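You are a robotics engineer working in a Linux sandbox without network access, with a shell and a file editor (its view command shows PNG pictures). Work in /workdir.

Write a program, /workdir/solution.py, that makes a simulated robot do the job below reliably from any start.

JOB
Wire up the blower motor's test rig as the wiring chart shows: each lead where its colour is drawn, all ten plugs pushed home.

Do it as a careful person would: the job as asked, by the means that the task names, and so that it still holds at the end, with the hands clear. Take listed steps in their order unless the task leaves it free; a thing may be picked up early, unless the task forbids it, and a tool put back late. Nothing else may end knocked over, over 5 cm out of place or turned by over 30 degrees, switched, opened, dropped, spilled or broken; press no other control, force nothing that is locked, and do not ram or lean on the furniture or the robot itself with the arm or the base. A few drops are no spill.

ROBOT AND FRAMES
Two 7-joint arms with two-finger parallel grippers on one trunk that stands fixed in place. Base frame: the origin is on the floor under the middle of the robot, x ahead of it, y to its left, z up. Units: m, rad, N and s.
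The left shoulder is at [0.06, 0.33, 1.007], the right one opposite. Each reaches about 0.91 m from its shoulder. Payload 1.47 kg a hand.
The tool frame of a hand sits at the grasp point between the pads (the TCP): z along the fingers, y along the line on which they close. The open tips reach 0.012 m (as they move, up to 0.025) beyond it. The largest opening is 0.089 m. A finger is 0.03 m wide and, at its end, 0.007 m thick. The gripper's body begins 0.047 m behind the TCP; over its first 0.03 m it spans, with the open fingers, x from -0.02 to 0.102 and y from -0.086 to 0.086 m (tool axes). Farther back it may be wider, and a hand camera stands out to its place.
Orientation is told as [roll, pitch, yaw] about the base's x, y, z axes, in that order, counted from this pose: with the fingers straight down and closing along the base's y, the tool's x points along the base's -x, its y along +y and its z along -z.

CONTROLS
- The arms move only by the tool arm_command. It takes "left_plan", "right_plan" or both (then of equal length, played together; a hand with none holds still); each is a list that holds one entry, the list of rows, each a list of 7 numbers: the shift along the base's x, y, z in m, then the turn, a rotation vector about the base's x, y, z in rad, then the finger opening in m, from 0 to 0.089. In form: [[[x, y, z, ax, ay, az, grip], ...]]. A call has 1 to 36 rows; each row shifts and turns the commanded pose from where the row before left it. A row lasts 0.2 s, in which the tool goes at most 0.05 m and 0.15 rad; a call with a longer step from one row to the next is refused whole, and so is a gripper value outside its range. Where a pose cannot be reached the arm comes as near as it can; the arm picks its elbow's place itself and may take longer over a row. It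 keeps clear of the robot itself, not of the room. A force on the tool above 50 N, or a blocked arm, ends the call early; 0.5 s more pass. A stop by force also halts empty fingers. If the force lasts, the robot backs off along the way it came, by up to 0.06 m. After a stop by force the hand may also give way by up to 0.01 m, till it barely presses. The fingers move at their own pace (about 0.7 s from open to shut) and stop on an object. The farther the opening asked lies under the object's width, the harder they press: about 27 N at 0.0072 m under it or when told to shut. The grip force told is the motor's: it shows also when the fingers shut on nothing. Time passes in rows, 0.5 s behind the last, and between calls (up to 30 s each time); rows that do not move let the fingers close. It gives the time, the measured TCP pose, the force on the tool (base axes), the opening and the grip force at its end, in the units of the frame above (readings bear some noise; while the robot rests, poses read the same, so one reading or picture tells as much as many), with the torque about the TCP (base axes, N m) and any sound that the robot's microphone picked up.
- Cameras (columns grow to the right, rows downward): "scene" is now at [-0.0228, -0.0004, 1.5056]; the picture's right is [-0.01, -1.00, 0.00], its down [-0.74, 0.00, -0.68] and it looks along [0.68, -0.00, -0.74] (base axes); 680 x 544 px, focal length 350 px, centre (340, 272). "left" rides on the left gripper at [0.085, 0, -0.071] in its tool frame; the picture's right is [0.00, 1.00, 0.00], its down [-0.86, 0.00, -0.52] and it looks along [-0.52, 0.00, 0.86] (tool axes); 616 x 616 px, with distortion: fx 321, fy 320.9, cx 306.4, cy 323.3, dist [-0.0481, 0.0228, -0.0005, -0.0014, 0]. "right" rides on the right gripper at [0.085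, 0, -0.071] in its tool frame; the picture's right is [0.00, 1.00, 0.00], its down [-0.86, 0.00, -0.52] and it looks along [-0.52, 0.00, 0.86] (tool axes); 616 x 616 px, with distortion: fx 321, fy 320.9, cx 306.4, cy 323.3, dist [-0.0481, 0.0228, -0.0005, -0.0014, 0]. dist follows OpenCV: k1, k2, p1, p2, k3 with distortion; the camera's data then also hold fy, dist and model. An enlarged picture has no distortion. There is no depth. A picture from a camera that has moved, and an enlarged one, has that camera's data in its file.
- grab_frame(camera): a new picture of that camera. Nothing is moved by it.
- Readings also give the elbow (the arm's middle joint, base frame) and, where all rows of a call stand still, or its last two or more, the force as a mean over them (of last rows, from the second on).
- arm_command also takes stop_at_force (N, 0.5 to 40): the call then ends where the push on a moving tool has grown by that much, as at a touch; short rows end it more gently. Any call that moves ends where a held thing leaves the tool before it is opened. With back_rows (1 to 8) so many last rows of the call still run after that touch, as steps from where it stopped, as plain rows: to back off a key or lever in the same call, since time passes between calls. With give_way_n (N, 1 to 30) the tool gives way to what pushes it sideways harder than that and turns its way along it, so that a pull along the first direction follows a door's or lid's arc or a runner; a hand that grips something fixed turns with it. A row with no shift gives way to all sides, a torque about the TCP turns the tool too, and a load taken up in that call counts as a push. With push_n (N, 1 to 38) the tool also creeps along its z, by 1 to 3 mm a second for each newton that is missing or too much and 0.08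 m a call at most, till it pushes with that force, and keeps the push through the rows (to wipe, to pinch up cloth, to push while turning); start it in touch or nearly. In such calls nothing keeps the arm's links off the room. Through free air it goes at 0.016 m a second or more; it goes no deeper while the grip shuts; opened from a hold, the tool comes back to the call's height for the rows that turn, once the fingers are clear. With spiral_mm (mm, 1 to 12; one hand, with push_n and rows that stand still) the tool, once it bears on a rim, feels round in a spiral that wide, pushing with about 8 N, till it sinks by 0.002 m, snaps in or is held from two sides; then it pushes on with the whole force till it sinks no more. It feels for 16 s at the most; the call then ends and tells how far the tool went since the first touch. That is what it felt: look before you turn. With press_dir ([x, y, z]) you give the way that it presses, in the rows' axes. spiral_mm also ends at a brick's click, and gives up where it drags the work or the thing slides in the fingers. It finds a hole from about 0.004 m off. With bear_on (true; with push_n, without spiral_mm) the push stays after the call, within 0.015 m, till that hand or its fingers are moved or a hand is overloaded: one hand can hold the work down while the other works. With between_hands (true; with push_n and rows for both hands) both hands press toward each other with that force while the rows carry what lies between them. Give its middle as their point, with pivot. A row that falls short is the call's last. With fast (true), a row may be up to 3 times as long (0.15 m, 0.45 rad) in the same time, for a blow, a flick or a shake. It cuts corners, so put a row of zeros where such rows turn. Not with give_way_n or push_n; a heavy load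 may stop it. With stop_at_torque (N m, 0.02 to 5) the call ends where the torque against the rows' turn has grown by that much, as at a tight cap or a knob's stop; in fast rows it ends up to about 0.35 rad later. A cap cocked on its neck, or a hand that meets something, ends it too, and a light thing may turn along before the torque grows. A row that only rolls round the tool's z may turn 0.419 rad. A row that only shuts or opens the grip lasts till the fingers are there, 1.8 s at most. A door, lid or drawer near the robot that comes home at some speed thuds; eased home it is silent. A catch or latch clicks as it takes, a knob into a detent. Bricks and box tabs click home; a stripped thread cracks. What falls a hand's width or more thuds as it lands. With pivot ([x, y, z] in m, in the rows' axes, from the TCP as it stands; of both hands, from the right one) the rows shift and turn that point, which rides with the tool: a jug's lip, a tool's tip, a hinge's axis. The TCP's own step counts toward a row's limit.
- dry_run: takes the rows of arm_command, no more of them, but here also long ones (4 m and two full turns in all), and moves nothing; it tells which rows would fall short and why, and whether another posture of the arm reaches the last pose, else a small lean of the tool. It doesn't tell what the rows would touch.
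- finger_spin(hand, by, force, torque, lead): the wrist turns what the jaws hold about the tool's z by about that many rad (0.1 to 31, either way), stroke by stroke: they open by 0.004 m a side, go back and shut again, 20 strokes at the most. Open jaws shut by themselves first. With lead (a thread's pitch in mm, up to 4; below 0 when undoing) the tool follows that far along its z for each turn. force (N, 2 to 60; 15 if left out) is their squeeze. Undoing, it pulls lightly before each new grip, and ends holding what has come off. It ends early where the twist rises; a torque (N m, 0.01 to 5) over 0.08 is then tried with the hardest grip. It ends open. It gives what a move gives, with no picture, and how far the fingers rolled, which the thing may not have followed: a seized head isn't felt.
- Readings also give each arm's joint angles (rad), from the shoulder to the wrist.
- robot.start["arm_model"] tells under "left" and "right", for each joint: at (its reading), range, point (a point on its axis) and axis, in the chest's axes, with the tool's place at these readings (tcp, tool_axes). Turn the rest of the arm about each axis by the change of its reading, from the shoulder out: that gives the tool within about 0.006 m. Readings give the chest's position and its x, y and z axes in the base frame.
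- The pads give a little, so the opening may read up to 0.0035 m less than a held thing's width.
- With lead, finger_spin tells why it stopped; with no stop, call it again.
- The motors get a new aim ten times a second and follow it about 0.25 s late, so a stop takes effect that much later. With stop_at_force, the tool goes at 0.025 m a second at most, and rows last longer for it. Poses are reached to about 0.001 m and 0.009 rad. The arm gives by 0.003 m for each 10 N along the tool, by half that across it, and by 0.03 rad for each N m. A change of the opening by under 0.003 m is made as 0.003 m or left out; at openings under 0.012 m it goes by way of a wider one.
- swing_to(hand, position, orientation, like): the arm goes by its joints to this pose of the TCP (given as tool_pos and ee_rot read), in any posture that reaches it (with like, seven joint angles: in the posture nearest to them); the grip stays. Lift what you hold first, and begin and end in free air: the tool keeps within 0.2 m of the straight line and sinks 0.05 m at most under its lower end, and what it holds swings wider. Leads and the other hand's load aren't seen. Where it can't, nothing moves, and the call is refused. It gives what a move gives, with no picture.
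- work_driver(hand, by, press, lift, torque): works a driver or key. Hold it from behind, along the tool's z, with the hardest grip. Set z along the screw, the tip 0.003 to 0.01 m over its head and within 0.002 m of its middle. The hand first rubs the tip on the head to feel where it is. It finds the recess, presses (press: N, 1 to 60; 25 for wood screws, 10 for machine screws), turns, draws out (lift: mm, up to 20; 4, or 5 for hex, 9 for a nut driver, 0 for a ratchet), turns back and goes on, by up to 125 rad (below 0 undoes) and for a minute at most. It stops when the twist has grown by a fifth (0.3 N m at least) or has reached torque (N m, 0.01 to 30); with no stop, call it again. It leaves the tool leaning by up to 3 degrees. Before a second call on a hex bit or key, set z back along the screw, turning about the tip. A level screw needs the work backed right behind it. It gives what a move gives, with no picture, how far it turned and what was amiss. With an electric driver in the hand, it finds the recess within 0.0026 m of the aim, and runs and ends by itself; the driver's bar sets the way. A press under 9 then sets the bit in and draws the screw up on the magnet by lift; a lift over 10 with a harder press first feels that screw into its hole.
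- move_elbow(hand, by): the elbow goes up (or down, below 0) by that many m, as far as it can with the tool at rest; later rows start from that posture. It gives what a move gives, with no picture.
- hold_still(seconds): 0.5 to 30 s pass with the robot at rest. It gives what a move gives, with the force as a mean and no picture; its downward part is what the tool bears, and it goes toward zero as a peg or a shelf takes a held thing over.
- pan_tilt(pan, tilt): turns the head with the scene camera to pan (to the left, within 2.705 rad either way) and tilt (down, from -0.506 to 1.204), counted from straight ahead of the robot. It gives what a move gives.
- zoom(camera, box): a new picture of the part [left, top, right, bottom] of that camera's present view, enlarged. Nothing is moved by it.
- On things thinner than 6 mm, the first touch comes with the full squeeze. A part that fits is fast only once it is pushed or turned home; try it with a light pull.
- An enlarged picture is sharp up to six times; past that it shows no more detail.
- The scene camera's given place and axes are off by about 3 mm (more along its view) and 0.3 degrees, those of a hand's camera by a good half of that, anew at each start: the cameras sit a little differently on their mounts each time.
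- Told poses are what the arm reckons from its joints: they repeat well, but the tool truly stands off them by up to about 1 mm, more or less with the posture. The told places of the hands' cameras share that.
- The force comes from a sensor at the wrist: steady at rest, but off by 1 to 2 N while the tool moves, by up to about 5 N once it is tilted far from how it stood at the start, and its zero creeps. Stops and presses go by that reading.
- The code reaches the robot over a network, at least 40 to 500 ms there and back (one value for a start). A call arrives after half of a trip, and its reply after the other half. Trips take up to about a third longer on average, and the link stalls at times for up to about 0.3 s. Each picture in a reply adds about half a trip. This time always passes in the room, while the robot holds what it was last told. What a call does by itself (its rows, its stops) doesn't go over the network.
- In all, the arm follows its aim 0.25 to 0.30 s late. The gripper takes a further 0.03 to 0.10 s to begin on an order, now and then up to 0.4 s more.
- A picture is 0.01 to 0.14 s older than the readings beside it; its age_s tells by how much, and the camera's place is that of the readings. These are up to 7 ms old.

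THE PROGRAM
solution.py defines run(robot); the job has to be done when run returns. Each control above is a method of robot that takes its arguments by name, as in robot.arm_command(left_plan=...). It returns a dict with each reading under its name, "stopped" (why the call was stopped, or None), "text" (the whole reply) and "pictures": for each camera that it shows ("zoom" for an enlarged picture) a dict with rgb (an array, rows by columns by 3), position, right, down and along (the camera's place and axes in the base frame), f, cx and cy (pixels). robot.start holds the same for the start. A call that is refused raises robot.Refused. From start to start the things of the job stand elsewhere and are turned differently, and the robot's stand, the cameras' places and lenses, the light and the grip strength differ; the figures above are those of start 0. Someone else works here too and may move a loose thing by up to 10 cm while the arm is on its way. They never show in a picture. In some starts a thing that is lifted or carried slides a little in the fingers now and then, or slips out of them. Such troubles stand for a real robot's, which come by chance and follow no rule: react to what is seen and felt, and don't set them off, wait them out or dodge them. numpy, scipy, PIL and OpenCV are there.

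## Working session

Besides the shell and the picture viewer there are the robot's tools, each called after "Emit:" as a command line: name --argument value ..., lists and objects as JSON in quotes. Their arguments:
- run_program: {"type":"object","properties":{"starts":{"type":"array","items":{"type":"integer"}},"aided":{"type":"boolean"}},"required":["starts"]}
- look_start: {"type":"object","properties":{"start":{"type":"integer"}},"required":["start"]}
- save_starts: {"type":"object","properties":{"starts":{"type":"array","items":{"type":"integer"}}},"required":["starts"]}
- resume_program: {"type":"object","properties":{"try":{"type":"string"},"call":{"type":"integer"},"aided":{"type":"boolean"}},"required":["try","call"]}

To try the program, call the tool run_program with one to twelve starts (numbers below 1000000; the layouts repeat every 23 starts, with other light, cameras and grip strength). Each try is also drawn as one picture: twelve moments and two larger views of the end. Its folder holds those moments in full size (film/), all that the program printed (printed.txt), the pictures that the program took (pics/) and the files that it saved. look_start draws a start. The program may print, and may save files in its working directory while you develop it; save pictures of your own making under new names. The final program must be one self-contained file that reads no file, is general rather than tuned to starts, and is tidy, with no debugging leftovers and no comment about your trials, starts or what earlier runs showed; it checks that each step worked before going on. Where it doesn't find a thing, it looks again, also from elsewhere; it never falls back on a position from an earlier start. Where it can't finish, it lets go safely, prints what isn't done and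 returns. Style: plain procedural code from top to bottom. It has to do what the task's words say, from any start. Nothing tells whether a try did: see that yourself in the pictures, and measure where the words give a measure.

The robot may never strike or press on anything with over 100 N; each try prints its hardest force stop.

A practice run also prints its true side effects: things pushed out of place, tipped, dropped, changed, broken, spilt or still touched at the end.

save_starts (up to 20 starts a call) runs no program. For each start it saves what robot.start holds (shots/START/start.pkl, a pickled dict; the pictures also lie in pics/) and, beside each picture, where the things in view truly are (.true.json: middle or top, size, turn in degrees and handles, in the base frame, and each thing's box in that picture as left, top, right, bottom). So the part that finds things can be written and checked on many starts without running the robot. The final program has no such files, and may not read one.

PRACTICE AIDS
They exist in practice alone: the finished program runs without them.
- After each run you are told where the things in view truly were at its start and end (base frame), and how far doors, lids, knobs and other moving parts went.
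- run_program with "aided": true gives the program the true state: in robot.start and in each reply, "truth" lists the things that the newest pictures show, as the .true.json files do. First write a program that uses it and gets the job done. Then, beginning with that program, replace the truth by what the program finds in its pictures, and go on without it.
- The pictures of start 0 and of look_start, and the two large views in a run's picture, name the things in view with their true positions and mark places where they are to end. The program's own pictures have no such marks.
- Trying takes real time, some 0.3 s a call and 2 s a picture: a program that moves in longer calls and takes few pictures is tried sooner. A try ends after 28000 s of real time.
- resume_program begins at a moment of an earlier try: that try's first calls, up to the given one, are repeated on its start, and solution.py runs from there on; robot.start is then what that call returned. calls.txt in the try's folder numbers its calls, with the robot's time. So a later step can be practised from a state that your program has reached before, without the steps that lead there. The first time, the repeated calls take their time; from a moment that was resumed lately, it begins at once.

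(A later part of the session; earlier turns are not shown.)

```bash
cd /workdir && sed -n 900,1330p solution.py
```

```text
    x, y, _ = to_rig(rig, places).T
    cornered = (np.maximum(np.minimum(x + 0.075, RIG_HALF_WIDTH + 0.1 - np.abs(y)), 0)
                + 0.5 * np.maximum(0.058 - rig["apron"] - x, 0))
    overreach = [np.maximum(stretch(hand, holding_pose(USUAL_HOLD, places, plug_axes(yaw))) - 0.665, 0)
                 + 0.08 * np.maximum(overturn(hand, places, yaw) + 15 * DEG, 0)
                 for hand in HANDS if any(socket_roll(job, hand, USUAL_HOLD, socket) is not None for socket in sockets)]
    return crowding + cornered + np.min(overreach or [1.0], 0)


def landings(job, clutter, hand, socket):
    """Spots over which a hand can let a lead's second plug down while it takes the first to a socket, with costs."""
    rig, colour = job["rig"]["scene"], job["chart"][socket]
    other = next(other for other in open_sockets(job, colour) if other != socket)
    for side, span in product((1, -1), np.arange(0.13, 0.26, 0.015)):
        spots = lattice(np.arange(-0.175, -0.08, 0.01), [SOCKET_ROW[socket] + side * span], [BODY_HALF_WIDTH])
        yaw = side * np.interp(span, [0.13, 0.26], [30, 65]) * DEG
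        costs = drawbacks(job, clutter, colour, [other], from_rig(rig, spots), yaw) + 0.08 * abs(span - 0.2)
        costs += 0.025 * (side * (SOCKET_ROW[other] - SOCKET_ROW[socket]) < 0)
        for cost, spot in zip(costs, spots[:, :2] + LANDING_LAG * [1, side]):
            if stretch(hand, carrying_pose(job, hand, USUAL_HOLD, [*spot, HANG_HEIGHT], 0.0, HANG_PITCH)) < 0.69:
                yield cost, spot


def best_goal(job, clutter, hand, colour):
    """The socket to which a hand had best take a plug, and where the other plug lands if it is loose; or None."""
    goals, sockets = [], open_sockets(job, colour)
    for socket in sockets:
        roll = socket_roll(job, hand, USUAL_HOLD, socket)
        if roll is not None:
            goals += [{"socket": socket, "landing": spot, "cost": cost + 0.06 * roll ** 2}
                      for cost, spot in (landings(job, clutter, hand, socket) if len(sockets) > 1 else [(0.0, None)])]
    return min(goals, key=lambda goal: goal["cost"], default=None)


def shift_poses(job, clutter, grip, thing, plug):
    """The tool's poses that bring a plug to where it suits best, or None.

    The plug goes along stiffly if it is held by itself or close behind; else it trails.
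    """
    rig, hand, behind = job["rig"]["scene"], grip["hand"], thing.get("behind", 0.0)
    start, sockets = to_rig(rig, thing["place"]), open_sockets(job, plug["colour"])
    spots = lattice(np.arange(-0.175, -0.05, 0.015), start[1] + np.arange(-0.3, 0.3, 0.015), [start[2]])
    spots = spots[(length(spots - start) > 0.025) & (np.abs(spots[..., 1]) < WORK_HALF_WIDTH - 0.1)]
    for socket in job["seated"]:
        if job["chart"][socket] == plug["colour"]:
            anchor = [-0.06, SOCKET_ROW[socket], SOCKET_HEIGHT]
            slack = LEAD_LENGTH - 0.08 - behind if "area" in plug else length(start - anchor)
            spots = spots[length(spots - anchor) < slack]
    inset, spots, ways = spots[:, 0] + rig["apron"], from_rig(rig, spots), []
    for yaw in np.copysign([90, 70, 40, 10], plug["yaw"]) * DEG if behind < 0.07 else [plug["yaw"]]:
        swivel = yaw - plug["yaw"]
        if behind < 0.07:
            places = spots + turn(Z, swivel) @ (plug["place"] - thing["place"])
        else:
            drawn = np.minimum(length(plug["place"] - thing["place"]) / length(plug["place"] - spots), 1.0)
            places = spots + (plug["place"] - spots) * drawn[:, None]
        travel = spots - thing["place"]
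        pushing = np.maximum(-travel @ heading(thing["yaw"]), 0) if behind < 0.07 else 0.0
        overhang = np.maximum(0.02 + LEAD_LENGTH * np.cos(yaw) - inset, 0) * (len(sockets) > 1)  # of a loose lead
        costs = (drawbacks(job, clutter, plug["colour"], sockets, places, yaw) + 0.05 * length(travel) + 0.1 * pushing
                 + 0.5 * overhang + 0.008 * abs(swivel) + 0.03 * (length(places - plug["place"]) < 0.025))
        ways += [(cost, swivel, *spot) for cost, spot in zip(costs, spots)]
    dry_runs = 0
    for _, swivel, *spot in sorted(ways):
        down = (spot + turn(Z, swivel) @ (grip["pose"][0] - thing["place"]) + 0.001 * Z,
                turn(Z, swivel) @ grip["pose"][1])
        poses = [drawn_back(grip["pose"], 0.055), (down[0] + 0.055 * Z, down[1]), down]
        if (dry_runs < 20 and overturn(hand, down[0], grip["yaw"] + swivel) < 0 and stretch(hand, down) < 0.70
                and not hits_rig(job, hand, down, grip["opening"])):
            dry_runs += 1
            if reachable(job, hand, [*way_in(job, grip), *poses]):
                return poses
    return None


# ---------------------------------------------------------------- taking, shifting and seating a plug

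def close_views(job, grip, middle):
    """Three views of the place of a grip. The hand ends straight over it."""
    hand, (place, axes) = grip["hand"], drawn_back(grip["pose"], 0.10)
    steps = [turn(Z, grip["yaw"]) @ [ahead, side, 0.0] for ahead in (0.05, 0.0) for side in (0.06, -0.06)]
    aside = min(((place + step, axes) for step in steps),
                key=lambda pose: hits_rig(job, hand, pose, 0.03) + max(stretch(hand, pose), 0.69))
    views = []
    for poses in (way_in(job, grip)[:-1] + [aside], [(place, axes)], [drawn_back(grip["pose"], 0.065)]):
        move(job, hand, poses, grip["opening"])
        views.append(hand_view(job, hand, middle))
    return views


def let_go(job, hand, opening=0.024):
    """Opens the fingers and feels the way up. A lead that hangs on them is given slack, so that it drops off."""
    set_grip(job, hand, opening)
    low, back = (drawn_back(pose_of(job, hand), distance) for distance in (0.03, 0.07))
    poses = [back, risen(hand, back)]
    for side in (0, 1, -1, 0):
        if play(job, hand, rows_through(pose_of(job, hand), poses, opening, 0.045, 0.13), stop_at_force=GUARD):
            return
        move(job, hand, [(low[0] + 0.04 * side * Y, low[1])], opening, guard=GUARD)


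def take(job, grip, width):
    """Comes down on a grip and shuts the fingers; True if they hold a thing of that width, flat or on its edge."""
    hand, pose, opening = grip["hand"], grip["pose"], grip["opening"]
    if Rotation.from_matrix(pose_of(job, hand)[1] @ pose[1].T).magnitude() > 30 * DEG:
        move(job, hand, [drawn_back(pose_of(job, hand), 0.035), *way_in(job, grip)], opening)
    if move(job, hand, [drawn_back(pose, 0.065)], opening):
        if not (move(job, hand, [drawn_back(pose, 0.012)], opening, guard=4.0)
                and move(job, hand, [pose], opening, step=0.002, guard=4.0)):
            move(job, hand, [drawn_back(pose_of(job, hand), 0.001)], opening)
        there = length(pose_of(job, hand)[0] - pose[0]) < 0.007 - grip["floor"] / 2
        if there and width - 0.0035 < set_grip(job, hand, 0.0) < 1.5 * width:
            return True
    let_go(job, hand, opening)
    return False


def holds(job, hand):
    return job["now"][hand + "_finger_gap"] > 0.0015


def carry(job, hand, poses, pulls):
    """Takes a held plug through the poses, with so many light pulls where its lead catches; True if it came through."""
    return all(any(holds(job, hand) and play(job, hand, rows_through(pose_of(job, hand), [pose], 0.0, 0.045, 0.13),
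                                             stop_at_force=GUARD) for _ in range(pulls)) for pose in poses)


def put_down(job, hand):
    """Lowers what the hand holds onto the bench, clear of the boxes and of the edge, and lets go."""
    rig = job["rig"][hand]
    place, axes = pose_of(job, hand)
    if holds(job, hand):
        _, y, height = to_rig(rig, place)
        move(job, hand, [(from_rig(rig, [CARRY_LANE - 0.02, y, min(height, 0.12)]), axes)], 0.0, guard=GUARD)
        low = np.r_[pose_of(job, hand)[0][:2], rig["bench"] + FINGER_REACH + 0.006]
        move(job, hand, [(low, axes)], 0.0, guard=GUARD)
    let_go(job, hand)


def shift(job, clutter, grip, thing, plug):
    """Moves a plug, held by itself or by its cable, to where it can be gripped squarely; True if that was done."""
    hand, poses = grip["hand"], shift_poses(job, clutter, grip, thing, plug)
    if poses is None or not take(job, grip, 2 * (CABLE_RADIUS if "behind" in thing else BODY_HALF_WIDTH)):
        return False
    if move(job, hand, poses[:2], 0.0, guard=GUARD):
        move(job, hand, poses[2:], 0.0, guard=GUARD)
        let_go(job, hand, grip["opening"])
        return True
    put_down(job, hand)
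    return False


def check_hold(job, hand, colour, expected):
    """The hold as the hand's camera shows it now, or None if the picture doesn't tell."""
    return measure_hold(zoom(job, hand, HOLD_WINDOW), colour, expected)


def feed(job, hand, hold, socket):
    """Feeds the pin into a socket in short steps until it snaps home. Gives way to side forces; wiggles if it jams."""
    entry, axis = socket_place(job["rig"][hand], socket), heading(job["rig"][hand]["yaw"])
    tip = hold["offset"] + hold["turn"][0] * (BODY_HALF_LENGTH + PIN_LENGTH)
    rest = call(job, "hold_still", seconds=0.6)
    heard, wiggles, way = len(job["sounds"]), list(WIGGLE), None
    for _ in range(40):
        place, axes = pose_of(job, hand)
        force, torque = (np.subtract(job["now"][hand + name], rest[hand + name])
                         for name in ("_contact_force", "_ft_torque"))
        inside = (place + axes @ tip - entry) @ turn(Z, job["rig"][hand]["yaw"])
        depth, push = inside[0], -force @ axis
        if "snap" in job["sounds"][heard:]:
            job["seated"].add(socket)
            job["aims"][hand].append(np.clip(inside[1:], -0.0025, 0.0025))
            play(job, hand, [[*map(float, force * COMPLIANCE), 0.0, 0.0, 0.0, 0.0]])
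            return "home"
        if not holds(job, hand) or (push > 14.0 and depth < 0.004):
            return "missed"
        if depth > PIN_LENGTH + 0.005 or (push > 23.0 and not wiggles):
            break
        lever = entry + axis * max(depth, 0.0) / 2 - place
        sideways = force + axis * push
        step = np.clip(sideways * COMPLIANCE, -0.0015, 0.0015)
        if push > 23.0:
            way = way or (1.0 if sideways[2] > 0 else -1.0)
            rise, veer = wiggles.pop(0)
            spin = way * rise * np.cross(axis, Z) + veer * Z
        else:
            moment = torque - np.cross(lever, force)
            moment -= axis * (moment @ axis)
            spin = np.clip(0.12 * np.sign(moment) * np.maximum(np.abs(moment) - 0.03, 0.0), -0.02, 0.02)
            step += axis * (0.0025 if length(sideways) < 4.0 else 0.0008)
        play(job, hand, [[*map(float, step - np.cross(spin, lever)), *map(float, spin), 0.0]] + [[0.0] * 7] * 2)
    return "stuck"


def draw_out(job, hand, hold, socket, roll):
    """Draws the pin straight back until it is free of the socket. The first move also takes the load off the arm."""
    axis, free = heading(job["rig"][hand]["yaw"]), socket_pose(job, hand, hold, socket, roll, 0.006)[0]
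    for _ in range(2):
        place, axes = pose_of(job, hand)
        move(job, hand, [(place + axis * ((free - place) @ axis), axes)], 0.0, step=0.004)


def insert(job, hand, hold, socket, roll, searched):
    """Tries the held plug in a socket, at each of the searched spots round the aim; True once it is home."""
    if hits_rig(job, hand, socket_pose(job, hand, hold, socket, roll, -PIN_LENGTH + 0.002), 0.012):
        return False
    for aside in np.mean(job["aims"][hand], 0) + searched:
        if not move(job, hand, [socket_pose(job, hand, hold, socket, roll, 0.004, aside)], 0.0, guard=GUARD):
            return False
        outcome = feed(job, hand, hold, socket)
        if outcome == "home":
            return True
        draw_out(job, hand, hold, socket, roll)
        if outcome == "stuck" or not holds(job, hand):
            return False
    return False


def seat(job, grip, plug, goal):
    """Takes a plug from the bench and pushes it home in a socket; True if it snapped in."""
    hand, colour, socket, roll = grip["hand"], plug["colour"], goal["socket"], grip["roll"]
    if not take(job, grip, 2 * BODY_HALF_WIDTH):
        return False
    place, axes = pose_of(job, hand)
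    expected = dict(grip["hold"], offset=axes.T @ (plug["place"] - place) * [1, 0, 1])
    lifted = move(job, hand, [drawn_back((place, axes), 0.02)], 0.0, guard=GUARD)
    hold = check_hold(job, hand, colour, expected) or expected
    poses, over = [drawn_back((place, axes), 0.06), *route(job, hand, plug, hold, goal)], CARRY_HEIGHT - SOCKET_HEIGHT
    for searched in (SEARCH[:1], SEARCH):
        if not (lifted and carry(job, hand, poses, len(open_sockets(job, colour)))):
            break
        hold = check_hold(job, hand, colour, expected) or hold
        if not move(job, hand, [socket_pose(job, hand, hold, socket, roll, 0.025, (0.0, over))], 0.0, guard=GUARD):
            break
        if insert(job, hand, hold, socket, roll, searched):
            let_go(job, hand)
            return True
        poses = [socket_pose(job, hand, hold, socket, roll, 0.025, (0.0, over)), checking_pose(job, hand, hold, socket)]
    put_down(job, hand)
    job["in doubt"] = True
    return False


# ---------------------------------------------------------------- checking the sockets

def standing_out(view, rig, socket, colour):
    """How far a plug of this colour stands out of a socket, by where its wide body ends; None if there is none."""
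    behind, across = np.arange(0.0, 0.06, 0.0005), SOCKET_ROW[socket] + np.arange(-0.011, 0.011, 0.0005)
    labels = labels_at(view, from_rig(rig, lattice(-behind, across, [SOCKET_HEIGHT])))
    shown = (labels != UNSEEN).all(1)
    widths = (labels[shown] == COLOURS.index(colour)).sum(1) * 0.0005
    if len(widths) < 40 or np.median(widths[:6]) < 0.0105:
        return None
    narrow = np.convolve(widths < 0.82 * np.median(widths[:6]), np.ones(3), "valid") == 3
    return behind[shown][np.argmax(narrow) - 1] - 2 * BODY_HALF_LENGTH


def push_home(job, hand, socket, gap):
    """Grips a plug that stands out of its socket and pushes it in."""
    roll = socket_roll(job, hand, USUAL_HOLD, socket)
    pose = socket_pose(job, hand, USUAL_HOLD, socket, roll, gap - PIN_LENGTH)
    grip = {"hand": hand, "pose": pose, "opening": 0.022, "yaw": 0.0, "floor": DEEP}
    if take(job, grip, 2 * BODY_HALF_WIDTH):
        feed(job, hand, USUAL_HOLD, socket)
        let_go(job, hand)


def check_sockets(job):
    """Looks at all sockets from above, keeps as seated only the plugs that are home, and pushes in the others."""
    job["sounds"], job["in doubt"] = "", False
    for hand in HANDS:
        rig, gaps = job["rig"][hand], {}
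        for socket in range(len(SOCKET_ROW)):
            place = socket_place(rig, socket)
            if SIDE[hand] * place[1] > 0:
                pose = (place + [-0.07, SIDE[hand] * 0.04, 0.12], attitude(SIDE[hand] * 90 * DEG))
                move(job, hand, [pose], 0.024)
                gaps[socket] = standing_out(hand_view(job, hand, place), rig, socket, job["chart"][socket])
        usual = np.median([0.0] + [gap for gap in gaps.values() if gap is not None])
        job["seated"] -= set(gaps)
        job["seated"] |= {socket for socket, gap in gaps.items() if gap is not None and gap < usual + 0.0035}
        for socket, gap in gaps.items():
            if gap is not None and socket not in job["seated"]:
                push_home(job, hand, socket, gap - usual)
        park(job, hand)


# ---------------------------------------------------------------- the job

def find_plugs(job, view, colour):
    """The loose plugs of a lead; a guess stands in for one that doesn't show."""
    wanted = len(open_sockets(job, colour))
    plugs = sorted((plug for plug in loose_plugs(view) if plug["colour"] == colour), key=lambda plug: -plug["area"])
    if len(plugs) < wanted:
        known = [socket_place(job["rig"]["scene"], socket) for socket in job["seated"]
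                 if job["chart"][socket] == colour] + [plug["place"] for plug in plugs]
        plugs += filter(None, [cable_end(view, colour, known[0] if known else None)])
    return plugs[:wanted]


def leeway(job, view, clutter, colour):
    """How far out along the bench a lead has a well placed plug. With little, wired leads would soon hang over it."""
    places = [plug["place"] for plug in find_plugs(job, view, colour)
              if drawbacks(job, clutter, colour, open_sockets(job, colour), [plug["place"]], plug["yaw"])[0] < 0.06]
    return np.clip(max((abs(to_rig(job["rig"]["scene"], place)[1]) for place in places), default=0.0), 0.25, 0.4)


def ways_at(job, view, clutter, colour):
    """The ways to go on with a lead: a hand seats a plug, or shifts it by itself or by its cable.

    Their rank puts a half-wired lead first, then those that lie under no loose lead, and seating before shifting.
    Next come leads that have or cover one with little leeway, and of a twisted pair, the ends that lie on top.
    """
    sockets = open_sockets(job, colour)
    loose = [other for other in COLOURS if other != colour and len(open_sockets(job, other)) > 1]
    under = {other: crossings(view, other, colour) for other in loose}
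    over = {other: crossings(view, colour, other) for other in loose}
    load = sum(bool(under[other] and not over[other]) for other in loose)
    slack = min(leeway(job, view, clutter, lead) for lead in (colour, *filter(over.get, loose)))
    goals = {hand: best_goal(job, clutter, hand, colour) for hand in HANDS}
    for plug, hand in product(find_plugs(job, view, colour), HANDS):
        way = {"hand": hand, "plug": plug, "thing": plug, "goal": None}
        to_under, to_over = (min((length(place - plug["place"]) for places in kind.values() for place in places),
                                 default=1.0) for kind in (under, over))
        cost = (drawbacks(job, clutter, colour, sockets, [plug["place"]], plug["yaw"])[0]
                + 0.05 * ("area" not in plug) + 0.1 * (to_under < to_over) + slack)
        if goals[hand] is not None:
            yield dict(way, goal=goals[hand], rank=(len(sockets), load, cost + goals[hand]["cost"]))
        for thing in (plug, *cable_spots(view, plug)[1::4]):
            detour = 1.0 + thing.get("behind", 0.0) - 0.05 * SIDE[hand] * thing["place"][1]
            yield dict(way, thing=thing, rank=(len(sockets), load, cost + detour))


def same_way(way, other):
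    return (way["hand"] == other["hand"] and (way["goal"] is None) == (other["goal"] is None)
            and length(way["thing"]["place"] - other["thing"]["place"]) < 0.015)


def approach(job, view, clutter, colours, failed):
    """The best way at one of these leads for which there is a grip and which has not failed before, or None."""
    ways = [way for colour in colours for way in ways_at(job, view, clutter, colour)
            if not any(same_way(way, other) for other in failed[colour])]
    for way in sorted(ways, key=lambda way: way["rank"]):
        grip = (seating_grip(job, way["hand"], way["plug"], way["goal"]) if way["goal"]
                else shifting_grip(job, way["hand"], way["thing"]))
        if grip is not None:
            return dict(way, grip=grip)
    return None


def work_on(job, view, clutter, way):
    """Looks closely, chooses the grip anew, and seats or shifts the plug; True if that worked."""
    hand, plug, thing = way["hand"], way["plug"], way["thing"]
    views = close_views(job, way["grip"], thing["place"])
    cloud = lead_cloud(views)
    things = [refine_spot(cloud, spot) for spot in cable_spots(view, plug)
              if abs(spot["behind"] - thing.get("behind", 0.0)) < 0.07]
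    if thing is plug:
        plug = refine_plug(views, plug)
        if plug is None:
            return False
        things.insert(0, plug)
    if way["goal"]:
        grip = seating_grip(job, hand, plug, way["goal"], cloud)
        return grip is not None and seat(job, grip, plug, way["goal"])
    for thing in filter(None, things):
        grip = shifting_grip(job, hand, thing, cloud)
        if grip is not None:
            return shift(job, clutter, grip, thing, plug)
    return False


def wire_leads(job):
    """Works on the leads until all plugs are seated, or no way at them is left."""
    goes, failed = dict.fromkeys(COLOURS, 14), {colour: [] for colour in COLOURS}
    while True:
        if job["in doubt"] or "pop" in job["sounds"]:
            check_sockets(job)
        colours = [colour for colour in COLOURS if open_sockets(job, colour) and goes[colour]]
        if not colours:
            return
        view = bench_view(job)
        clutter = bench_cloud(view, job["rig"]["scene"], [job["chart"][socket] for socket in job["seated"]
                                                          if not open_sockets(job, job["chart"][socket])])
        way = approach(job, view, clutter, colours, failed)
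        if way is None:
            return
        colour = way["plug"]["colour"]
        goes[colour] -= 1
        failed[colour] = [] if work_on(job, view, clutter, way) else failed[colour] + [way]
        park(job, way["hand"])


def wire_rig(job):
    """Clears the head camera's view, gets to know the rig, then wires and checks it until all plugs are home."""
    for hand in HANDS:
        if not swing(job, hand):
            park(job, hand)
    if survey(job) and calibrate(job):
        for _ in range(3):
            wire_leads(job)
            check_sockets(job)
            if len(job["seated"]) == len(SOCKET_ROW):
                return


def run(robot):
    job = {"robot": robot, "now": dict(robot.start), "sounds": "", "rig": {}, "chart": None, "seated": set(),
           "in doubt": False, "aims": {hand: [np.zeros(2)] for hand in HANDS},
           "bias": {camera: np.zeros(3) for camera in ("scene", *HANDS)}}
    try:
        wire_rig(job)
    except robot.Refused as refusal:
        print(f"Stopped, as the robot refused a call: {refusal}")
        for hand in HANDS:
            if job["now"][hand + "_finger_force"] > GUARD:
                put_down(job, hand)
            park(job, hand)
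    if job["chart"] is None:
        print("Not done: the rig or its chart was not found, so nothing is wired.")
        return
    missing = [f"{colour} plug in socket {socket + 1}" for socket, colour in enumerate(job["chart"])
               if socket not in job["seated"]]
    print("Not done: " + ", ".join(missing) if missing else "All ten plugs are home.")
```

Emit:
run_program --starts '[207,208,209,210,211,212,213,214,215,216,217,218]'

```text
start 207: the program ran to its end; ended at 898 s after 460 calls; force stops 0; side effects: none; picture: runs/032_start207/film.png
truly, at the start (base frame, m): green test lead middle [0.66, 0.305, 0.723]; green plug middle [0.671, 0.488, 0.726], turned -4.0 degrees; green plug middle [0.647, 0.122, 0.726], turned 176.0 degrees; red test lead middle [0.563, -0.138, 0.723]; red plug middle [0.522, 0.041, 0.726], turned 13.0 degrees; red plug middle [0.604, -0.316, 0.726], turned -167.0 degrees; blue test lead middle [0.639, 0.173, 0.723]; blue plug middle [0.678, 0.352, 0.726], turned -17.0 degrees; blue plug middle [0.612, -0.009, 0.726], turned 173.0 degrees; black test lead middle [0.57, -0.241, 0.723]; black plug middle [0.548, -0.059, 0.726], turned 6.0 degrees; black plug middle [0.593, -0.423, 0.726], turned -173.0 degrees; yellow test lead middle [0.572, 0.251, 0.723]; yellow plug middle [0.555, 0.434, 0.726], turned 5.0 degrees; yellow plug middle [0.589, 0.069, 0.726], turned -175.0 degrees
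truly, at the end (base frame, m): green test lead middle [0.599, -0.121, 0.754]; green plug middle [0.683, -0.017, 0.765], turned -90.0 degrees; green plug middle [0.683, -0.233, 0.765], turned -90.0 degrees; red test lead middle [0.589, 0.25, 0.745]; red plug middle [0.683, 0.307, 0.765], turned -90.0 degrees; red plug middle [0.683, 0.172, 0.765], turned -90.0 degrees; blue test lead middle [0.587, -0.213, 0.747]; blue plug middle [0.683, -0.287, 0.765], turned -90.0 degrees; blue plug middle [0.683, -0.152, 0.765], turned -90.0 degrees; black test lead middle [0.6, 0.014, 0.751]; black plug middle [0.683, 0.118, 0.765], turned -90.0 degrees; black plug middle [0.683, -0.098, 0.765], turned -90.0 degrees; yellow test lead middle [0.599, 0.152, 0.754]; yellow plug middle [0.683, 0.253, 0.765], turned -90.0 degrees; yellow plug middle [0.683, 0.037, 0.765], turned -90.0 degrees
All ten plugs are home.

start 208: the program ran to its end; ended at 1084 s after 503 calls; force stops 0; side effects: none; picture: runs/032_start208/film.png
truly, at the start (base frame, m): green test lead middle [0.533, 0.137, 0.723]; green plug middle [0.541, 0.321, 0.726], turned -3.0 degrees; green plug middle [0.524, -0.046, 0.726], turned 177.0 degrees; red test lead middle [0.666, -0.325, 0.723]; red plug middle [0.639, -0.143, 0.726], turned 9.0 degrees; red plug middle [0.694, -0.506, 0.726], turned -172.0 degrees; blue test lead middle [0.576, 0.128, 0.723]; blue plug middle [0.577, 0.311, 0.726], turned -1.0 degrees; blue plug middle [0.574, -0.056, 0.726], turned 179.0 degrees; black test lead middle [0.589, -0.334, 0.723]; black plug middle [0.586, -0.15, 0.726], turned 1.0 degrees; black plug middle [0.592, -0.517, 0.726], turned -179.0 degrees; yellow test lead middle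 [0.648, 0.228, 0.723]; yellow plug middle [0.634, 0.411, 0.726], turned 4.0 degrees; yellow plug middle [0.662, 0.045, 0.726], turned -176.0 degrees
truly, at the end (base frame, m): green test lead middle [0.599, -0.219, 0.752]; green plug middle [0.683, -0.117, 0.765], turned -90.0 degrees; green plug middle [0.682, -0.333, 0.765], turned 33.0 degrees; red test lead middle [0.586, 0.144, 0.748]; red plug middle [0.683, 0.207, 0.765], turned -90.0 degrees; red plug middle [0.683, 0.072, 0.765], turned -90.0 degrees; blue test lead middle [0.623, -0.354, 0.758]; blue plug middle [0.683, -0.252, 0.765], turned -90.0 degrees; blue plug middle [0.683, -0.387, 0.765], turned -90.0 degrees; black test lead middle [0.601, -0.086, 0.748]; black plug middle [0.683, -0.198, 0.765], turned -90.0 degrees; black plug middle [0.683, 0.018, 0.765], turned -90.0 degrees; yellow test lead middle [0.6, 0.054, 0.751]; yellow plug middle [0.683, 0.153, 0.765], turned -90.0 degrees; yellow plug middle [0.683, -0.063, 0.765], turned -90.0 degrees
All ten plugs are home.

start 209: the program ran to its end; ended at 945 s after 457 calls; force stops 0; side effects: none; picture: runs/032_start209/film.png
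truly, at the start (base frame, m): green test lead middle [0.54, 0.3, 0.723]; green plug middle [0.564, 0.482, 0.726], turned -7.0 degrees; green plug middle [0.517, 0.118, 0.726], turned 173.0 degrees; red test lead middle [0.603, -0.109, 0.723]; red plug middle [0.657, 0.066, 0.726], turned -17.0 degrees; red plug middle [0.55, -0.285, 0.726], turned 163.0 degrees; blue test lead middle [0.682, 0.324, 0.723]; blue plug middle [0.718, 0.504, 0.726], turned -11.0 degrees; blue plug middle [0.646, 0.144, 0.726], turned 169.0 degrees; black test lead middle [0.611, -0.255, 0.723]; black plug middle [0.65, -0.076, 0.726], turned -12.0 degrees; black plug middle [0.573, -0.434, 0.726], turned 168.0 degrees; yellow test lead middle [0.598, 0.203, 0.723]; yellow plug middle [0.646, 0.38, 0.726], turned -15.0 degrees; yellow plug middle [0.551, 0.025, 0.726], turned 165.0 degrees
truly, at the end (base frame, m): green test lead middle [0.6, -0.121, 0.751]; green plug middle [0.683, -0.017, 0.765], turned -90.0 degrees; red test lead middle [0.633, 0.274, 0.745]; red plug middle [0.683, 0.307, 0.765], turned -90.0 degrees; red plug middle [0.683, 0.172, 0.765], turned -90.0 degrees; blue test lead middle [0.585, -0.214, 0.75]; blue plug middle [0.683, -0.287, 0.765], turned -105.0 degrees; black test lead middle [0.598, 0.01, 0.755]; black plug middle [0.683, 0.118, 0.765], turned -90.0 degrees; yellow test lead middle [0.6, 0.145, 0.748]; yellow plug middle [0.683, 0.037, 0.765], turned -90.0 degrees
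All ten plugs are home.

start 210: the program ran to its end; ended at 1093 s after 475 calls; force stops 0; side effects: none; picture: runs/032_start210/film.png
truly, at the start (base frame, m): green test lead middle [0.592, 0.135, 0.723]; green plug middle [0.538, 0.31, 0.726], turned 16.0 degrees; green plug middle [0.643, -0.041, 0.726], turned -166.0 degrees; red test lead middle [0.619, -0.293, 0.723]; red plug middle [0.653, -0.113, 0.726], turned -4.0 degrees; red plug middle [0.577, -0.472, 0.726], turned 170.0 degrees; blue test lead middle [0.616, 0.238, 0.723]; blue plug middle [0.574, 0.414, 0.726], turned 6.0 degrees; blue plug middle [0.658, 0.063, 0.726], turned -175.0 degrees; black test lead middle [0.663, -0.287, 0.724]; black plug middle [0.59, -0.119, 0.726], turned 30.0 degrees; black plug middle [0.7, -0.464, 0.726], turned -172.0 degrees; yellow test lead middle [0.62, 0.257, 0.724]; yellow plug middle [0.636, 0.438, 0.726], turned -2.0 degrees; yellow plug middle [0.554, 0.092, 0.726], turned 145.0 degrees
truly, at the end (base frame, m): green test lead middle [0.601, -0.12, 0.749]; green plug middle [0.683, -0.017, 0.765], turned -90.0 degrees; green plug middle [0.684, -0.233, 0.765], turned -90.0 degrees; red test lead middle [0.586, 0.24, 0.748]; red plug middle [0.683, 0.307, 0.765], turned -163.0 degrees; red plug middle [0.683, 0.172, 0.765], turned -90.0 degrees; blue test lead middle [0.586, -0.214, 0.749]; blue plug middle [0.683, -0.152, 0.765], turned -90.0 degrees; blue plug middle [0.683, -0.287, 0.765], turned -23.0 degrees; black test lead middle [0.598, 0.01, 0.752]; black plug middle [0.683, 0.118, 0.765], turned -90.0 degrees; black plug middle [0.683, -0.098, 0.765], turned -90.0 degrees; yellow test lead middle [0.601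, 0.15, 0.75]; yellow plug middle [0.683, 0.253, 0.765], turned -90.0 degrees; yellow plug middle [0.683, 0.037, 0.765], turned -90.0 degrees
All ten plugs are home.

start 211: the program ran to its end; ended at 1040 s after 505 calls; force stops 0; side effects: none; picture: runs/032_start211/film.png
truly, at the start (base frame, m): green test lead middle [0.622, 0.035, 0.723]; green plug middle [0.636, 0.218, 0.726], turned -4.0 degrees; green plug middle [0.607, -0.148, 0.726], turned 175.0 degrees; red test lead middle [0.64, -0.22, 0.724]; red plug middle [0.663, -0.039, 0.726], turned -10.0 degrees; red plug middle [0.61, -0.401, 0.726], turned 169.0 degrees; blue test lead middle [0.616, 0.207, 0.723]; blue plug middle [0.666, 0.383, 0.726], turned -16.0 degrees; blue plug middle [0.565, 0.031, 0.726], turned 164.0 degrees; black test lead middle [0.64, -0.344, 0.723]; black plug middle [0.667, -0.164, 0.726], turned -18.0 degrees; black plug middle [0.629, -0.526, 0.726], turned 175.0 degrees; yellow test lead middle [0.68, 0.255, 0.723]; yellow plug middle [0.719, 0.435, 0.726], turned -10.0 degrees; yellow plug middle [0.659, 0.073, 0.726], turned -180.0 degrees
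truly, at the end (base frame, m): green test lead middle [0.6, -0.22, 0.748]; green plug middle [0.682, -0.333, 0.765], turned -90.0 degrees; green plug middle [0.683, -0.117, 0.765], turned -90.0 degrees; red test lead middle [0.586, 0.139, 0.749]; red plug middle [0.683, 0.207, 0.765], turned 16.0 degrees; red plug middle [0.683, 0.072, 0.765], turned -90.0 degrees; blue test lead middle [0.629, -0.357, 0.756]; blue plug middle [0.683, -0.252, 0.765], turned -90.0 degrees; blue plug middle [0.683, -0.387, 0.765], turned -90.0 degrees; black test lead middle [0.599, -0.091, 0.75]; black plug middle [0.683, 0.018, 0.765], turned -90.0 degrees; black plug middle [0.683, -0.198, 0.765], turned -90.0 degrees; yellow test lead middle [0.599, 0.046, 0.751]; yellow plug middle [0.683, -0.063, 0.765], turned -90.0 degrees; yellow plug middle [0.683, 0.153, 0.765], turned -90.0 degrees
All ten plugs are home.

start 212: the program ran to its end; ended at 983 s after 493 calls; force stops 0; side effects: none; picture: runs/032_start212/film.png
truly, at the start (base frame, m): green test lead middle [0.631, 0.136, 0.723]; green plug middle [0.63, 0.32, 0.726], turned 0.0 degrees; green plug middle [0.633, -0.047, 0.726], turned -180.0 degrees; red test lead middle [0.608, -0.296, 0.723]; red plug middle [0.646, -0.116, 0.726], turned -10.0 degrees; red plug middle [0.576, -0.477, 0.726], turned 176.0 degrees; blue test lead middle [0.599, 0.31, 0.723]; blue plug middle [0.606, 0.493, 0.726], turned -2.0 degrees; blue plug middle [0.595, 0.127, 0.726], turned 178.0 degrees; black test lead middle [0.594, -0.303, 0.724]; black plug middle [0.551, -0.128, 0.726], turned 3.0 degrees; black plug middle [0.656, -0.475, 0.726], turned -163.0 degrees; yellow test lead middle [0.583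, 0.21, 0.724]; yellow plug middle [0.625, 0.387, 0.726], turned -14.0 degrees; yellow plug middle [0.541, 0.031, 0.726], turned 166.0 degrees
truly, at the end (base frame, m): green test lead middle [0.599, -0.125, 0.75]; green plug middle [0.683, -0.017, 0.765], turned -90.0 degrees; green plug middle [0.683, -0.233, 0.765], turned -90.0 degrees; red test lead middle [0.586, 0.241, 0.748]; red plug middle [0.684, 0.307, 0.765], turned -99.0 degrees; red plug middle [0.683, 0.172, 0.765], turned -90.0 degrees; blue test lead middle [0.586, -0.214, 0.749]; blue plug middle [0.683, -0.152, 0.765], turned -90.0 degrees; blue plug middle [0.683, -0.287, 0.765], turned -6.0 degrees; black test lead middle [0.599, 0.01, 0.752]; black plug middle [0.683, 0.118, 0.765], turned -90.0 degrees; black plug middle [0.683, -0.098, 0.765], turned -90.0 degrees; yellow test lead middle [0.6, 0.145, 0.749]; yellow plug middle [0.683, 0.253, 0.765], turned -90.0 degrees; yellow plug middle [0.683, 0.037, 0.765], turned -90.0 degrees
All ten plugs are home.

start 213: the program ran to its end; ended at 982 s after 490 calls; force stops 1, the hardest at 56 N; side effects: none; picture: runs/032_start213/film.png
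truly, at the start (base frame, m): green test lead middle [0.525, 0.359, 0.723]; green plug middle [0.549, 0.541, 0.726], turned -9.0 degrees; green plug middle [0.508, 0.177, 0.726], turned 176.0 degrees; red test lead middle [0.57, -0.219, 0.723]; red plug middle [0.53, -0.04, 0.726], turned 13.0 degrees; red plug middle [0.611, -0.398, 0.726], turned -167.0 degrees; blue test lead middle [0.592, 0.288, 0.723]; blue plug middle [0.567, 0.461, 0.726], turned 25.0 degrees; blue plug middle [0.519, 0.133, 0.726], turned 137.0 degrees; black test lead middle [0.664, -0.179, 0.723]; black plug middle [0.636, 0.003, 0.726], turned 9.0 degrees; black plug middle [0.692, -0.36, 0.726], turned -171.0 degrees; yellow test lead middle [0.665, 0.281, 0.723]; yellow plug middle [0.697, 0.462, 0.726], turned -10.0 degrees; yellow plug middle [0.632, 0.1, 0.726], turned 170.0 degrees
truly, at the end (base frame, m): green test lead middle [0.601, -0.071, 0.749]; green plug middle [0.683, 0.033, 0.765], turned -90.0 degrees; green plug middle [0.683, -0.183, 0.765], turned -90.0 degrees; red test lead middle [0.587, 0.294, 0.745]; red plug middle [0.683, 0.222, 0.765], turned -90.0 degrees; red plug middle [0.684, 0.357, 0.765], turned -90.0 degrees; blue test lead middle [0.586, -0.163, 0.748]; blue plug middle [0.683, -0.237, 0.765], turned -90.0 degrees; black test lead middle [0.598, 0.06, 0.752]; black plug middle [0.683, 0.168, 0.765], turned -90.0 degrees; black plug middle [0.683, -0.048, 0.765], turned -90.0 degrees; yellow test lead middle [0.599, 0.202, 0.754]; yellow plug middle [0.683, 0.303, 0.765], turned -90.0 degrees; yellow plug middle [0.683, 0.087, 0.765], turned -30.0 degrees
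All ten plugs are home.

start 214: the program ran to its end; ended at 1104 s after 544 calls; force stops 0; side effects: none; picture: runs/032_start214/film.png
truly, at the start (base frame, m): green test lead middle [0.528, 0.337, 0.723]; green plug middle [0.533, 0.52, 0.726], turned -2.0 degrees; green plug middle [0.523, 0.153, 0.726], turned 178.0 degrees; red test lead middle [0.622, -0.165, 0.723]; red plug middle [0.642, 0.018, 0.726], turned -6.0 degrees; red plug middle [0.603, -0.347, 0.726], turned 174.0 degrees; blue test lead middle [0.647, 0.433, 0.723]; blue plug middle [0.634, 0.616, 0.726], turned 4.0 degrees; blue plug middle [0.658, 0.25, 0.726], turned -176.0 degrees; black test lead middle [0.603, -0.047, 0.723]; black plug middle [0.649, 0.131, 0.726], turned -14.0 degrees; black plug middle [0.558, -0.225, 0.726], turned 166.0 degrees; yellow test lead middle [0.589, 0.321, 0.723]; yellow plug middle [0.595, 0.504, 0.726], turned 1.0 degrees; yellow plug middle [0.563, 0.14, 0.726], turned 169.0 degrees
truly, at the end (base frame, m): green test lead middle [0.598, -0.025, 0.753]; green plug middle [0.683, 0.083, 0.765], turned -90.0 degrees; red test lead middle [0.586, 0.344, 0.75]; red plug middle [0.683, 0.407, 0.765], turned -90.0 degrees; red plug middle [0.683, 0.272, 0.765], turned -90.0 degrees; blue test lead middle [0.586, -0.114, 0.746]; blue plug middle [0.683, -0.052, 0.765], turned -90.0 degrees; black test lead middle [0.602, 0.116, 0.75]; black plug middle [0.683, 0.002, 0.765], turned -90.0 degrees; black plug middle [0.683, 0.218, 0.765], turned -90.0 degrees; yellow test lead middle [0.598, 0.245, 0.753]; yellow plug middle [0.683, 0.137, 0.765], turned -90.0 degrees; yellow plug middle [0.683, 0.353, 0.765], turned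 -90.0 degrees
All ten plugs are home.

start 215: the program ran to its end; ended at 929 s after 463 calls; force stops 0; side effects: none; picture: runs/032_start215/film.png
truly, at the start (base frame, m): green test lead middle [0.531, 0.418, 0.723]; green plug middle [0.548, 0.601, 0.726], turned -5.0 degrees; green plug middle [0.514, 0.235, 0.726], turned 175.0 degrees; red test lead middle [0.59, -0.191, 0.724]; red plug middle [0.602, -0.009, 0.726], turned -4.0 degrees; red plug middle [0.575, -0.374, 0.726], turned 175.0 degrees; blue test lead middle [0.549, 0.305, 0.723]; blue plug middle [0.543, 0.489, 0.726], turned 2.0 degrees; blue plug middle [0.556, 0.122, 0.726], turned -178.0 degrees; black test lead middle [0.584, -0.133, 0.723]; black plug middle [0.642, 0.042, 0.726], turned -18.0 degrees; black plug middle [0.533, -0.309, 0.726], turned 169.0 degrees; yellow test lead middle [0.661, 0.433, 0.723]; yellow plug middle [0.691, 0.614, 0.726], turned -10.0 degrees; yellow plug middle [0.63, 0.252, 0.726], turned 170.0 degrees
truly, at the end (base frame, m): green test lead middle [0.6, -0.025, 0.75]; green plug middle [0.683, -0.133, 0.765], turned -90.0 degrees; green plug middle [0.684, 0.083, 0.765], turned -90.0 degrees; red test lead middle [0.587, 0.344, 0.745]; red plug middle [0.683, 0.272, 0.765], turned -90.0 degrees; red plug middle [0.683, 0.407, 0.765], turned -90.0 degrees; blue test lead middle [0.587, -0.116, 0.748]; blue plug middle [0.683, -0.187, 0.765], turned -90.0 degrees; blue plug middle [0.683, -0.052, 0.765], turned -90.0 degrees; black test lead middle [0.599, 0.11, 0.752]; black plug middle [0.683, 0.218, 0.765], turned -90.0 degrees; black plug middle [0.683, 0.002, 0.765], turned -90.0 degrees; yellow test lead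 middle [0.598, 0.246, 0.753]; yellow plug middle [0.682, 0.137, 0.765], turned -90.0 degrees; yellow plug middle [0.683, 0.353, 0.765], turned -90.0 degrees
All ten plugs are home.

start 216: the program ran to its end; ended at 1149 s after 483 calls; force stops 0; side effects: none; picture: runs/032_start216/film.png
truly, at the start (base frame, m): green test lead middle [0.519, 0.297, 0.723]; green plug middle [0.518, 0.48, 0.726], turned 0.0 degrees; green plug middle [0.52, 0.113, 0.726], turned -180.0 degrees; red test lead middle [0.634, -0.202, 0.724]; red plug middle [0.659, -0.02, 0.726], turned -5.0 degrees; red plug middle [0.61, -0.383, 0.726], turned 178.0 degrees; blue test lead middle [0.574, 0.336, 0.723]; blue plug middle [0.584, 0.519, 0.726], turned -3.0 degrees; blue plug middle [0.563, 0.153, 0.726], turned 177.0 degrees; black test lead middle [0.609, -0.182, 0.723]; black plug middle [0.568, -0.005, 0.726], turned 11.0 degrees; black plug middle [0.665, -0.356, 0.726], turned -163.0 degrees; yellow test lead middle [0.611, 0.221, 0.723]; yellow plug middle [0.609, 0.405, 0.726], turned 1.0 degrees; yellow plug middle [0.613, 0.038, 0.726], turned -179.0 degrees
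truly, at the end (base frame, m): green test lead middle [0.599, -0.075, 0.752]; green plug middle [0.683, -0.183, 0.765], turned -90.0 degrees; green plug middle [0.683, 0.033, 0.765], turned -90.0 degrees; red test lead middle [0.632, 0.326, 0.757]; red plug middle [0.683, 0.357, 0.765], turned -90.0 degrees; red plug middle [0.683, 0.222, 0.765], turned -90.0 degrees; blue test lead middle [0.587, -0.164, 0.746]; blue plug middle [0.683, -0.102, 0.765], turned -90.0 degrees; blue plug middle [0.683, -0.237, 0.765], turned -90.0 degrees; black test lead middle [0.598, 0.06, 0.753]; black plug middle [0.683, 0.168, 0.765], turned -90.0 degrees; black plug middle [0.683, -0.048, 0.765], turned -90.0 degrees; yellow test lead middle [0.601, 0.2, 0.75]; yellow plug middle [0.683, 0.303, 0.765], turned -90.0 degrees; yellow plug middle [0.683, 0.087, 0.765], turned -90.0 degrees
All ten plugs are home.

start 217: the program ran to its end; ended at 1018 s after 503 calls; force stops 0; side effects: none; picture: runs/032_start217/film.png
truly, at the start (base frame, m): green test lead middle [0.595, 0.332, 0.723]; green plug middle [0.635, 0.511, 0.726], turned -13.0 degrees; green plug middle [0.553, 0.154, 0.726], turned 165.0 degrees; red test lead middle [0.617, -0.195, 0.723]; red plug middle [0.607, -0.012, 0.726], turned 3.0 degrees; red plug middle [0.627, -0.378, 0.726], turned -177.0 degrees; blue test lead middle [0.557, 0.25, 0.723]; blue plug middle [0.548, 0.434, 0.726], turned 3.0 degrees; blue plug middle [0.566, 0.067, 0.726], turned -177.0 degrees; black test lead middle [0.635, -0.296, 0.723]; black plug middle [0.64, -0.112, 0.726], turned -1.0 degrees; black plug middle [0.631, -0.479, 0.726], turned 179.0 degrees; yellow test lead middle [0.651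, 0.249, 0.723]; yellow plug middle [0.695, 0.427, 0.726], turned -14.0 degrees; yellow plug middle [0.608, 0.071, 0.726], turned 166.0 degrees
truly, at the end (base frame, m): green test lead middle [0.6, -0.121, 0.75]; green plug middle [0.683, -0.017, 0.765], turned -90.0 degrees; green plug middle [0.683, -0.233, 0.765], turned -90.0 degrees; red test lead middle [0.586, 0.24, 0.749]; red plug middle [0.683, 0.307, 0.765], turned -28.0 degrees; red plug middle [0.683, 0.172, 0.765], turned -90.0 degrees; blue test lead middle [0.585, -0.214, 0.75]; blue plug middle [0.683, -0.152, 0.765], turned -90.0 degrees; blue plug middle [0.683, -0.287, 0.765], turned -25.0 degrees; black test lead middle [0.598, 0.01, 0.753]; black plug middle [0.683, 0.118, 0.765], turned -90.0 degrees; black plug middle [0.683, -0.098, 0.765], turned -90.0 degrees; yellow test lead middle [0.6, 0.145, 0.749]; yellow plug middle [0.683, 0.253, 0.765], turned -90.0 degrees; yellow plug middle [0.683, 0.037, 0.765], turned -90.0 degrees
All ten plugs are home.

start 218: the program ran to its end; ended at 1031 s after 515 calls; force stops 0; side effects: none; picture: runs/032_start218/film.png
truly, at the start (base frame, m): green test lead middle [0.637, 0.219, 0.723]; green plug middle [0.659, 0.401, 0.726], turned -7.0 degrees; green plug middle [0.616, 0.037, 0.726], turned 173.0 degrees; red test lead middle [0.628, -0.089, 0.723]; red plug middle [0.655, 0.092, 0.726], turned -8.0 degrees; red plug middle [0.602, -0.271, 0.726], turned 172.0 degrees; blue test lead middle [0.569, 0.274, 0.723]; blue plug middle [0.573, 0.456, 0.726], turned -4.0 degrees; blue plug middle [0.571, 0.092, 0.726], turned 178.0 degrees; black test lead middle [0.546, -0.214, 0.723]; black plug middle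 [0.576, -0.032, 0.726], turned -9.0 degrees; black plug middle [0.516, -0.395, 0.726], turned 171.0 degrees; yellow test lead middle [0.565, 0.213, 0.724]; yellow plug middle [0.605, 0.392, 0.726], turned -14.0 degrees; yellow plug middle [0.531, 0.033, 0.726], turned 169.0 degrees
truly, at the end (base frame, m): green test lead middle [0.599, -0.075, 0.75]; green plug middle [0.683, 0.033, 0.765], turned -90.0 degrees; red test lead middle [0.63, 0.325, 0.757]; red plug middle [0.683, 0.357, 0.765], turned -90.0 degrees; blue test lead middle [0.586, -0.163, 0.75]; black test lead middle [0.598, 0.061, 0.753]; black plug middle [0.683, 0.168, 0.765], turned -90.0 degrees; black plug middle [0.683, -0.048, 0.765], turned -90.0 degrees; yellow test lead middle [0.601, 0.201, 0.75]; yellow plug middle [0.683, 0.303, 0.765], turned -90.0 degrees; yellow plug middle [0.683, 0.087, 0.765], turned -90.0 degrees
All ten plugs are home.
```

```bash
cd /workdir && cat t44.py && python3 t44.py runs/032_start209 runs/032_start213 runs/032_start214 runs/032_start218; ls runs/032_start213; head -5 runs/032_start213/calls.txt; grep -n -i "force\|stop" runs/032_start213/calls.txt | grep -v stop_at_force | head
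```

```text
# last ten hand pictures of runs, cut round the socket: t44.py run ...
import t19; from t19 import *
rows=[]
for r in sys.argv[1:]:
    fs=sorted(glob.glob(f'runs/{r}/pics/*_left.png')+glob.glob(f'runs/{r}/pics/*_right.png'),key=lambda f:int(os.path.basename(f).split('_')[0]))[-10:]
    P=[load(f) for f in fs]; hands=[f.split('_')[-1][:-4] for f in fs]
    ys=[p['position'][1]+SIDE[h]*0.045 for p,h in zip(P,hands)]
    y0=min([-0.09,0.01,0.06,0.11],key=lambda y:np.abs(y+SOCKET_ROW-ys).mean()); row=[]
    for p,y in zip(P,y0+SOCKET_ROW):
        pts=lattice(0.70-0.0005*np.arange(140),y+0.025-0.0005*np.arange(100),[0.765])
        im=resample(p,pts)[0].astype(np.uint8)[...,::-1].copy(); cv2.line(im,(0,80),(15,80),(255,0,255),1); row.append(im)
    im=np.hstack(row); cv2.putText(im,r[9:],(2,135),0,0.5,(255,255,255),2); rows.append(im)
cv2.imwrite('v/a.png',np.vstack(rows))
calls.txt
film
film.png
pics
printed.txt
solution.py
1 6.7 s swing_to
2 11.0 s swing_to
3 12.1 s pan_tilt
4 12.2 s grab_frame
5 12.2 s zoomTraceback (most recent call last):
  File "/workdir/t44.py", line 8, in <module>
    y0=min([-0.09,0.01,0.06,0.11],key=lambda y:np.abs(y+SOCKET_ROW-ys).mean()); row=[]
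  File "/workdir/t44.py", line 8, in <lambda>
    y0=min([-0.09,0.01,0.06,0.11],key=lambda y:np.abs(y+SOCKET_ROW-ys).mean()); row=[]
                                                      ~~~~~~~~~~~~^~~
ValueError: operands could not be broadcast together with shapes (10,) (0,) 
```

```bash
cd /workdir && python3 t44.py 032_start209 032_start213 032_start214 032_start218; ls runs/032_start213/pics | tail -15; cat runs/032_start213/calls.txt | awk '{print $4}' | sort | uniq -c; cat runs/032_start213/calls.txt | awk 'NF>4' | head
```

```text
519_left.png
521_left.json
521_left.png
523_left.json
523_left.png
525_left.json
525_left.png
530_right.json
530_right.png
532_right.json
532_right.png
534_right.json
534_right.png
536_right.json
536_right.png
    351 arm_command
     23 dry_run
     54 grab_frame
     10 hold_still
      1 pan_tilt
      4 swing_to
     47 zoom
```

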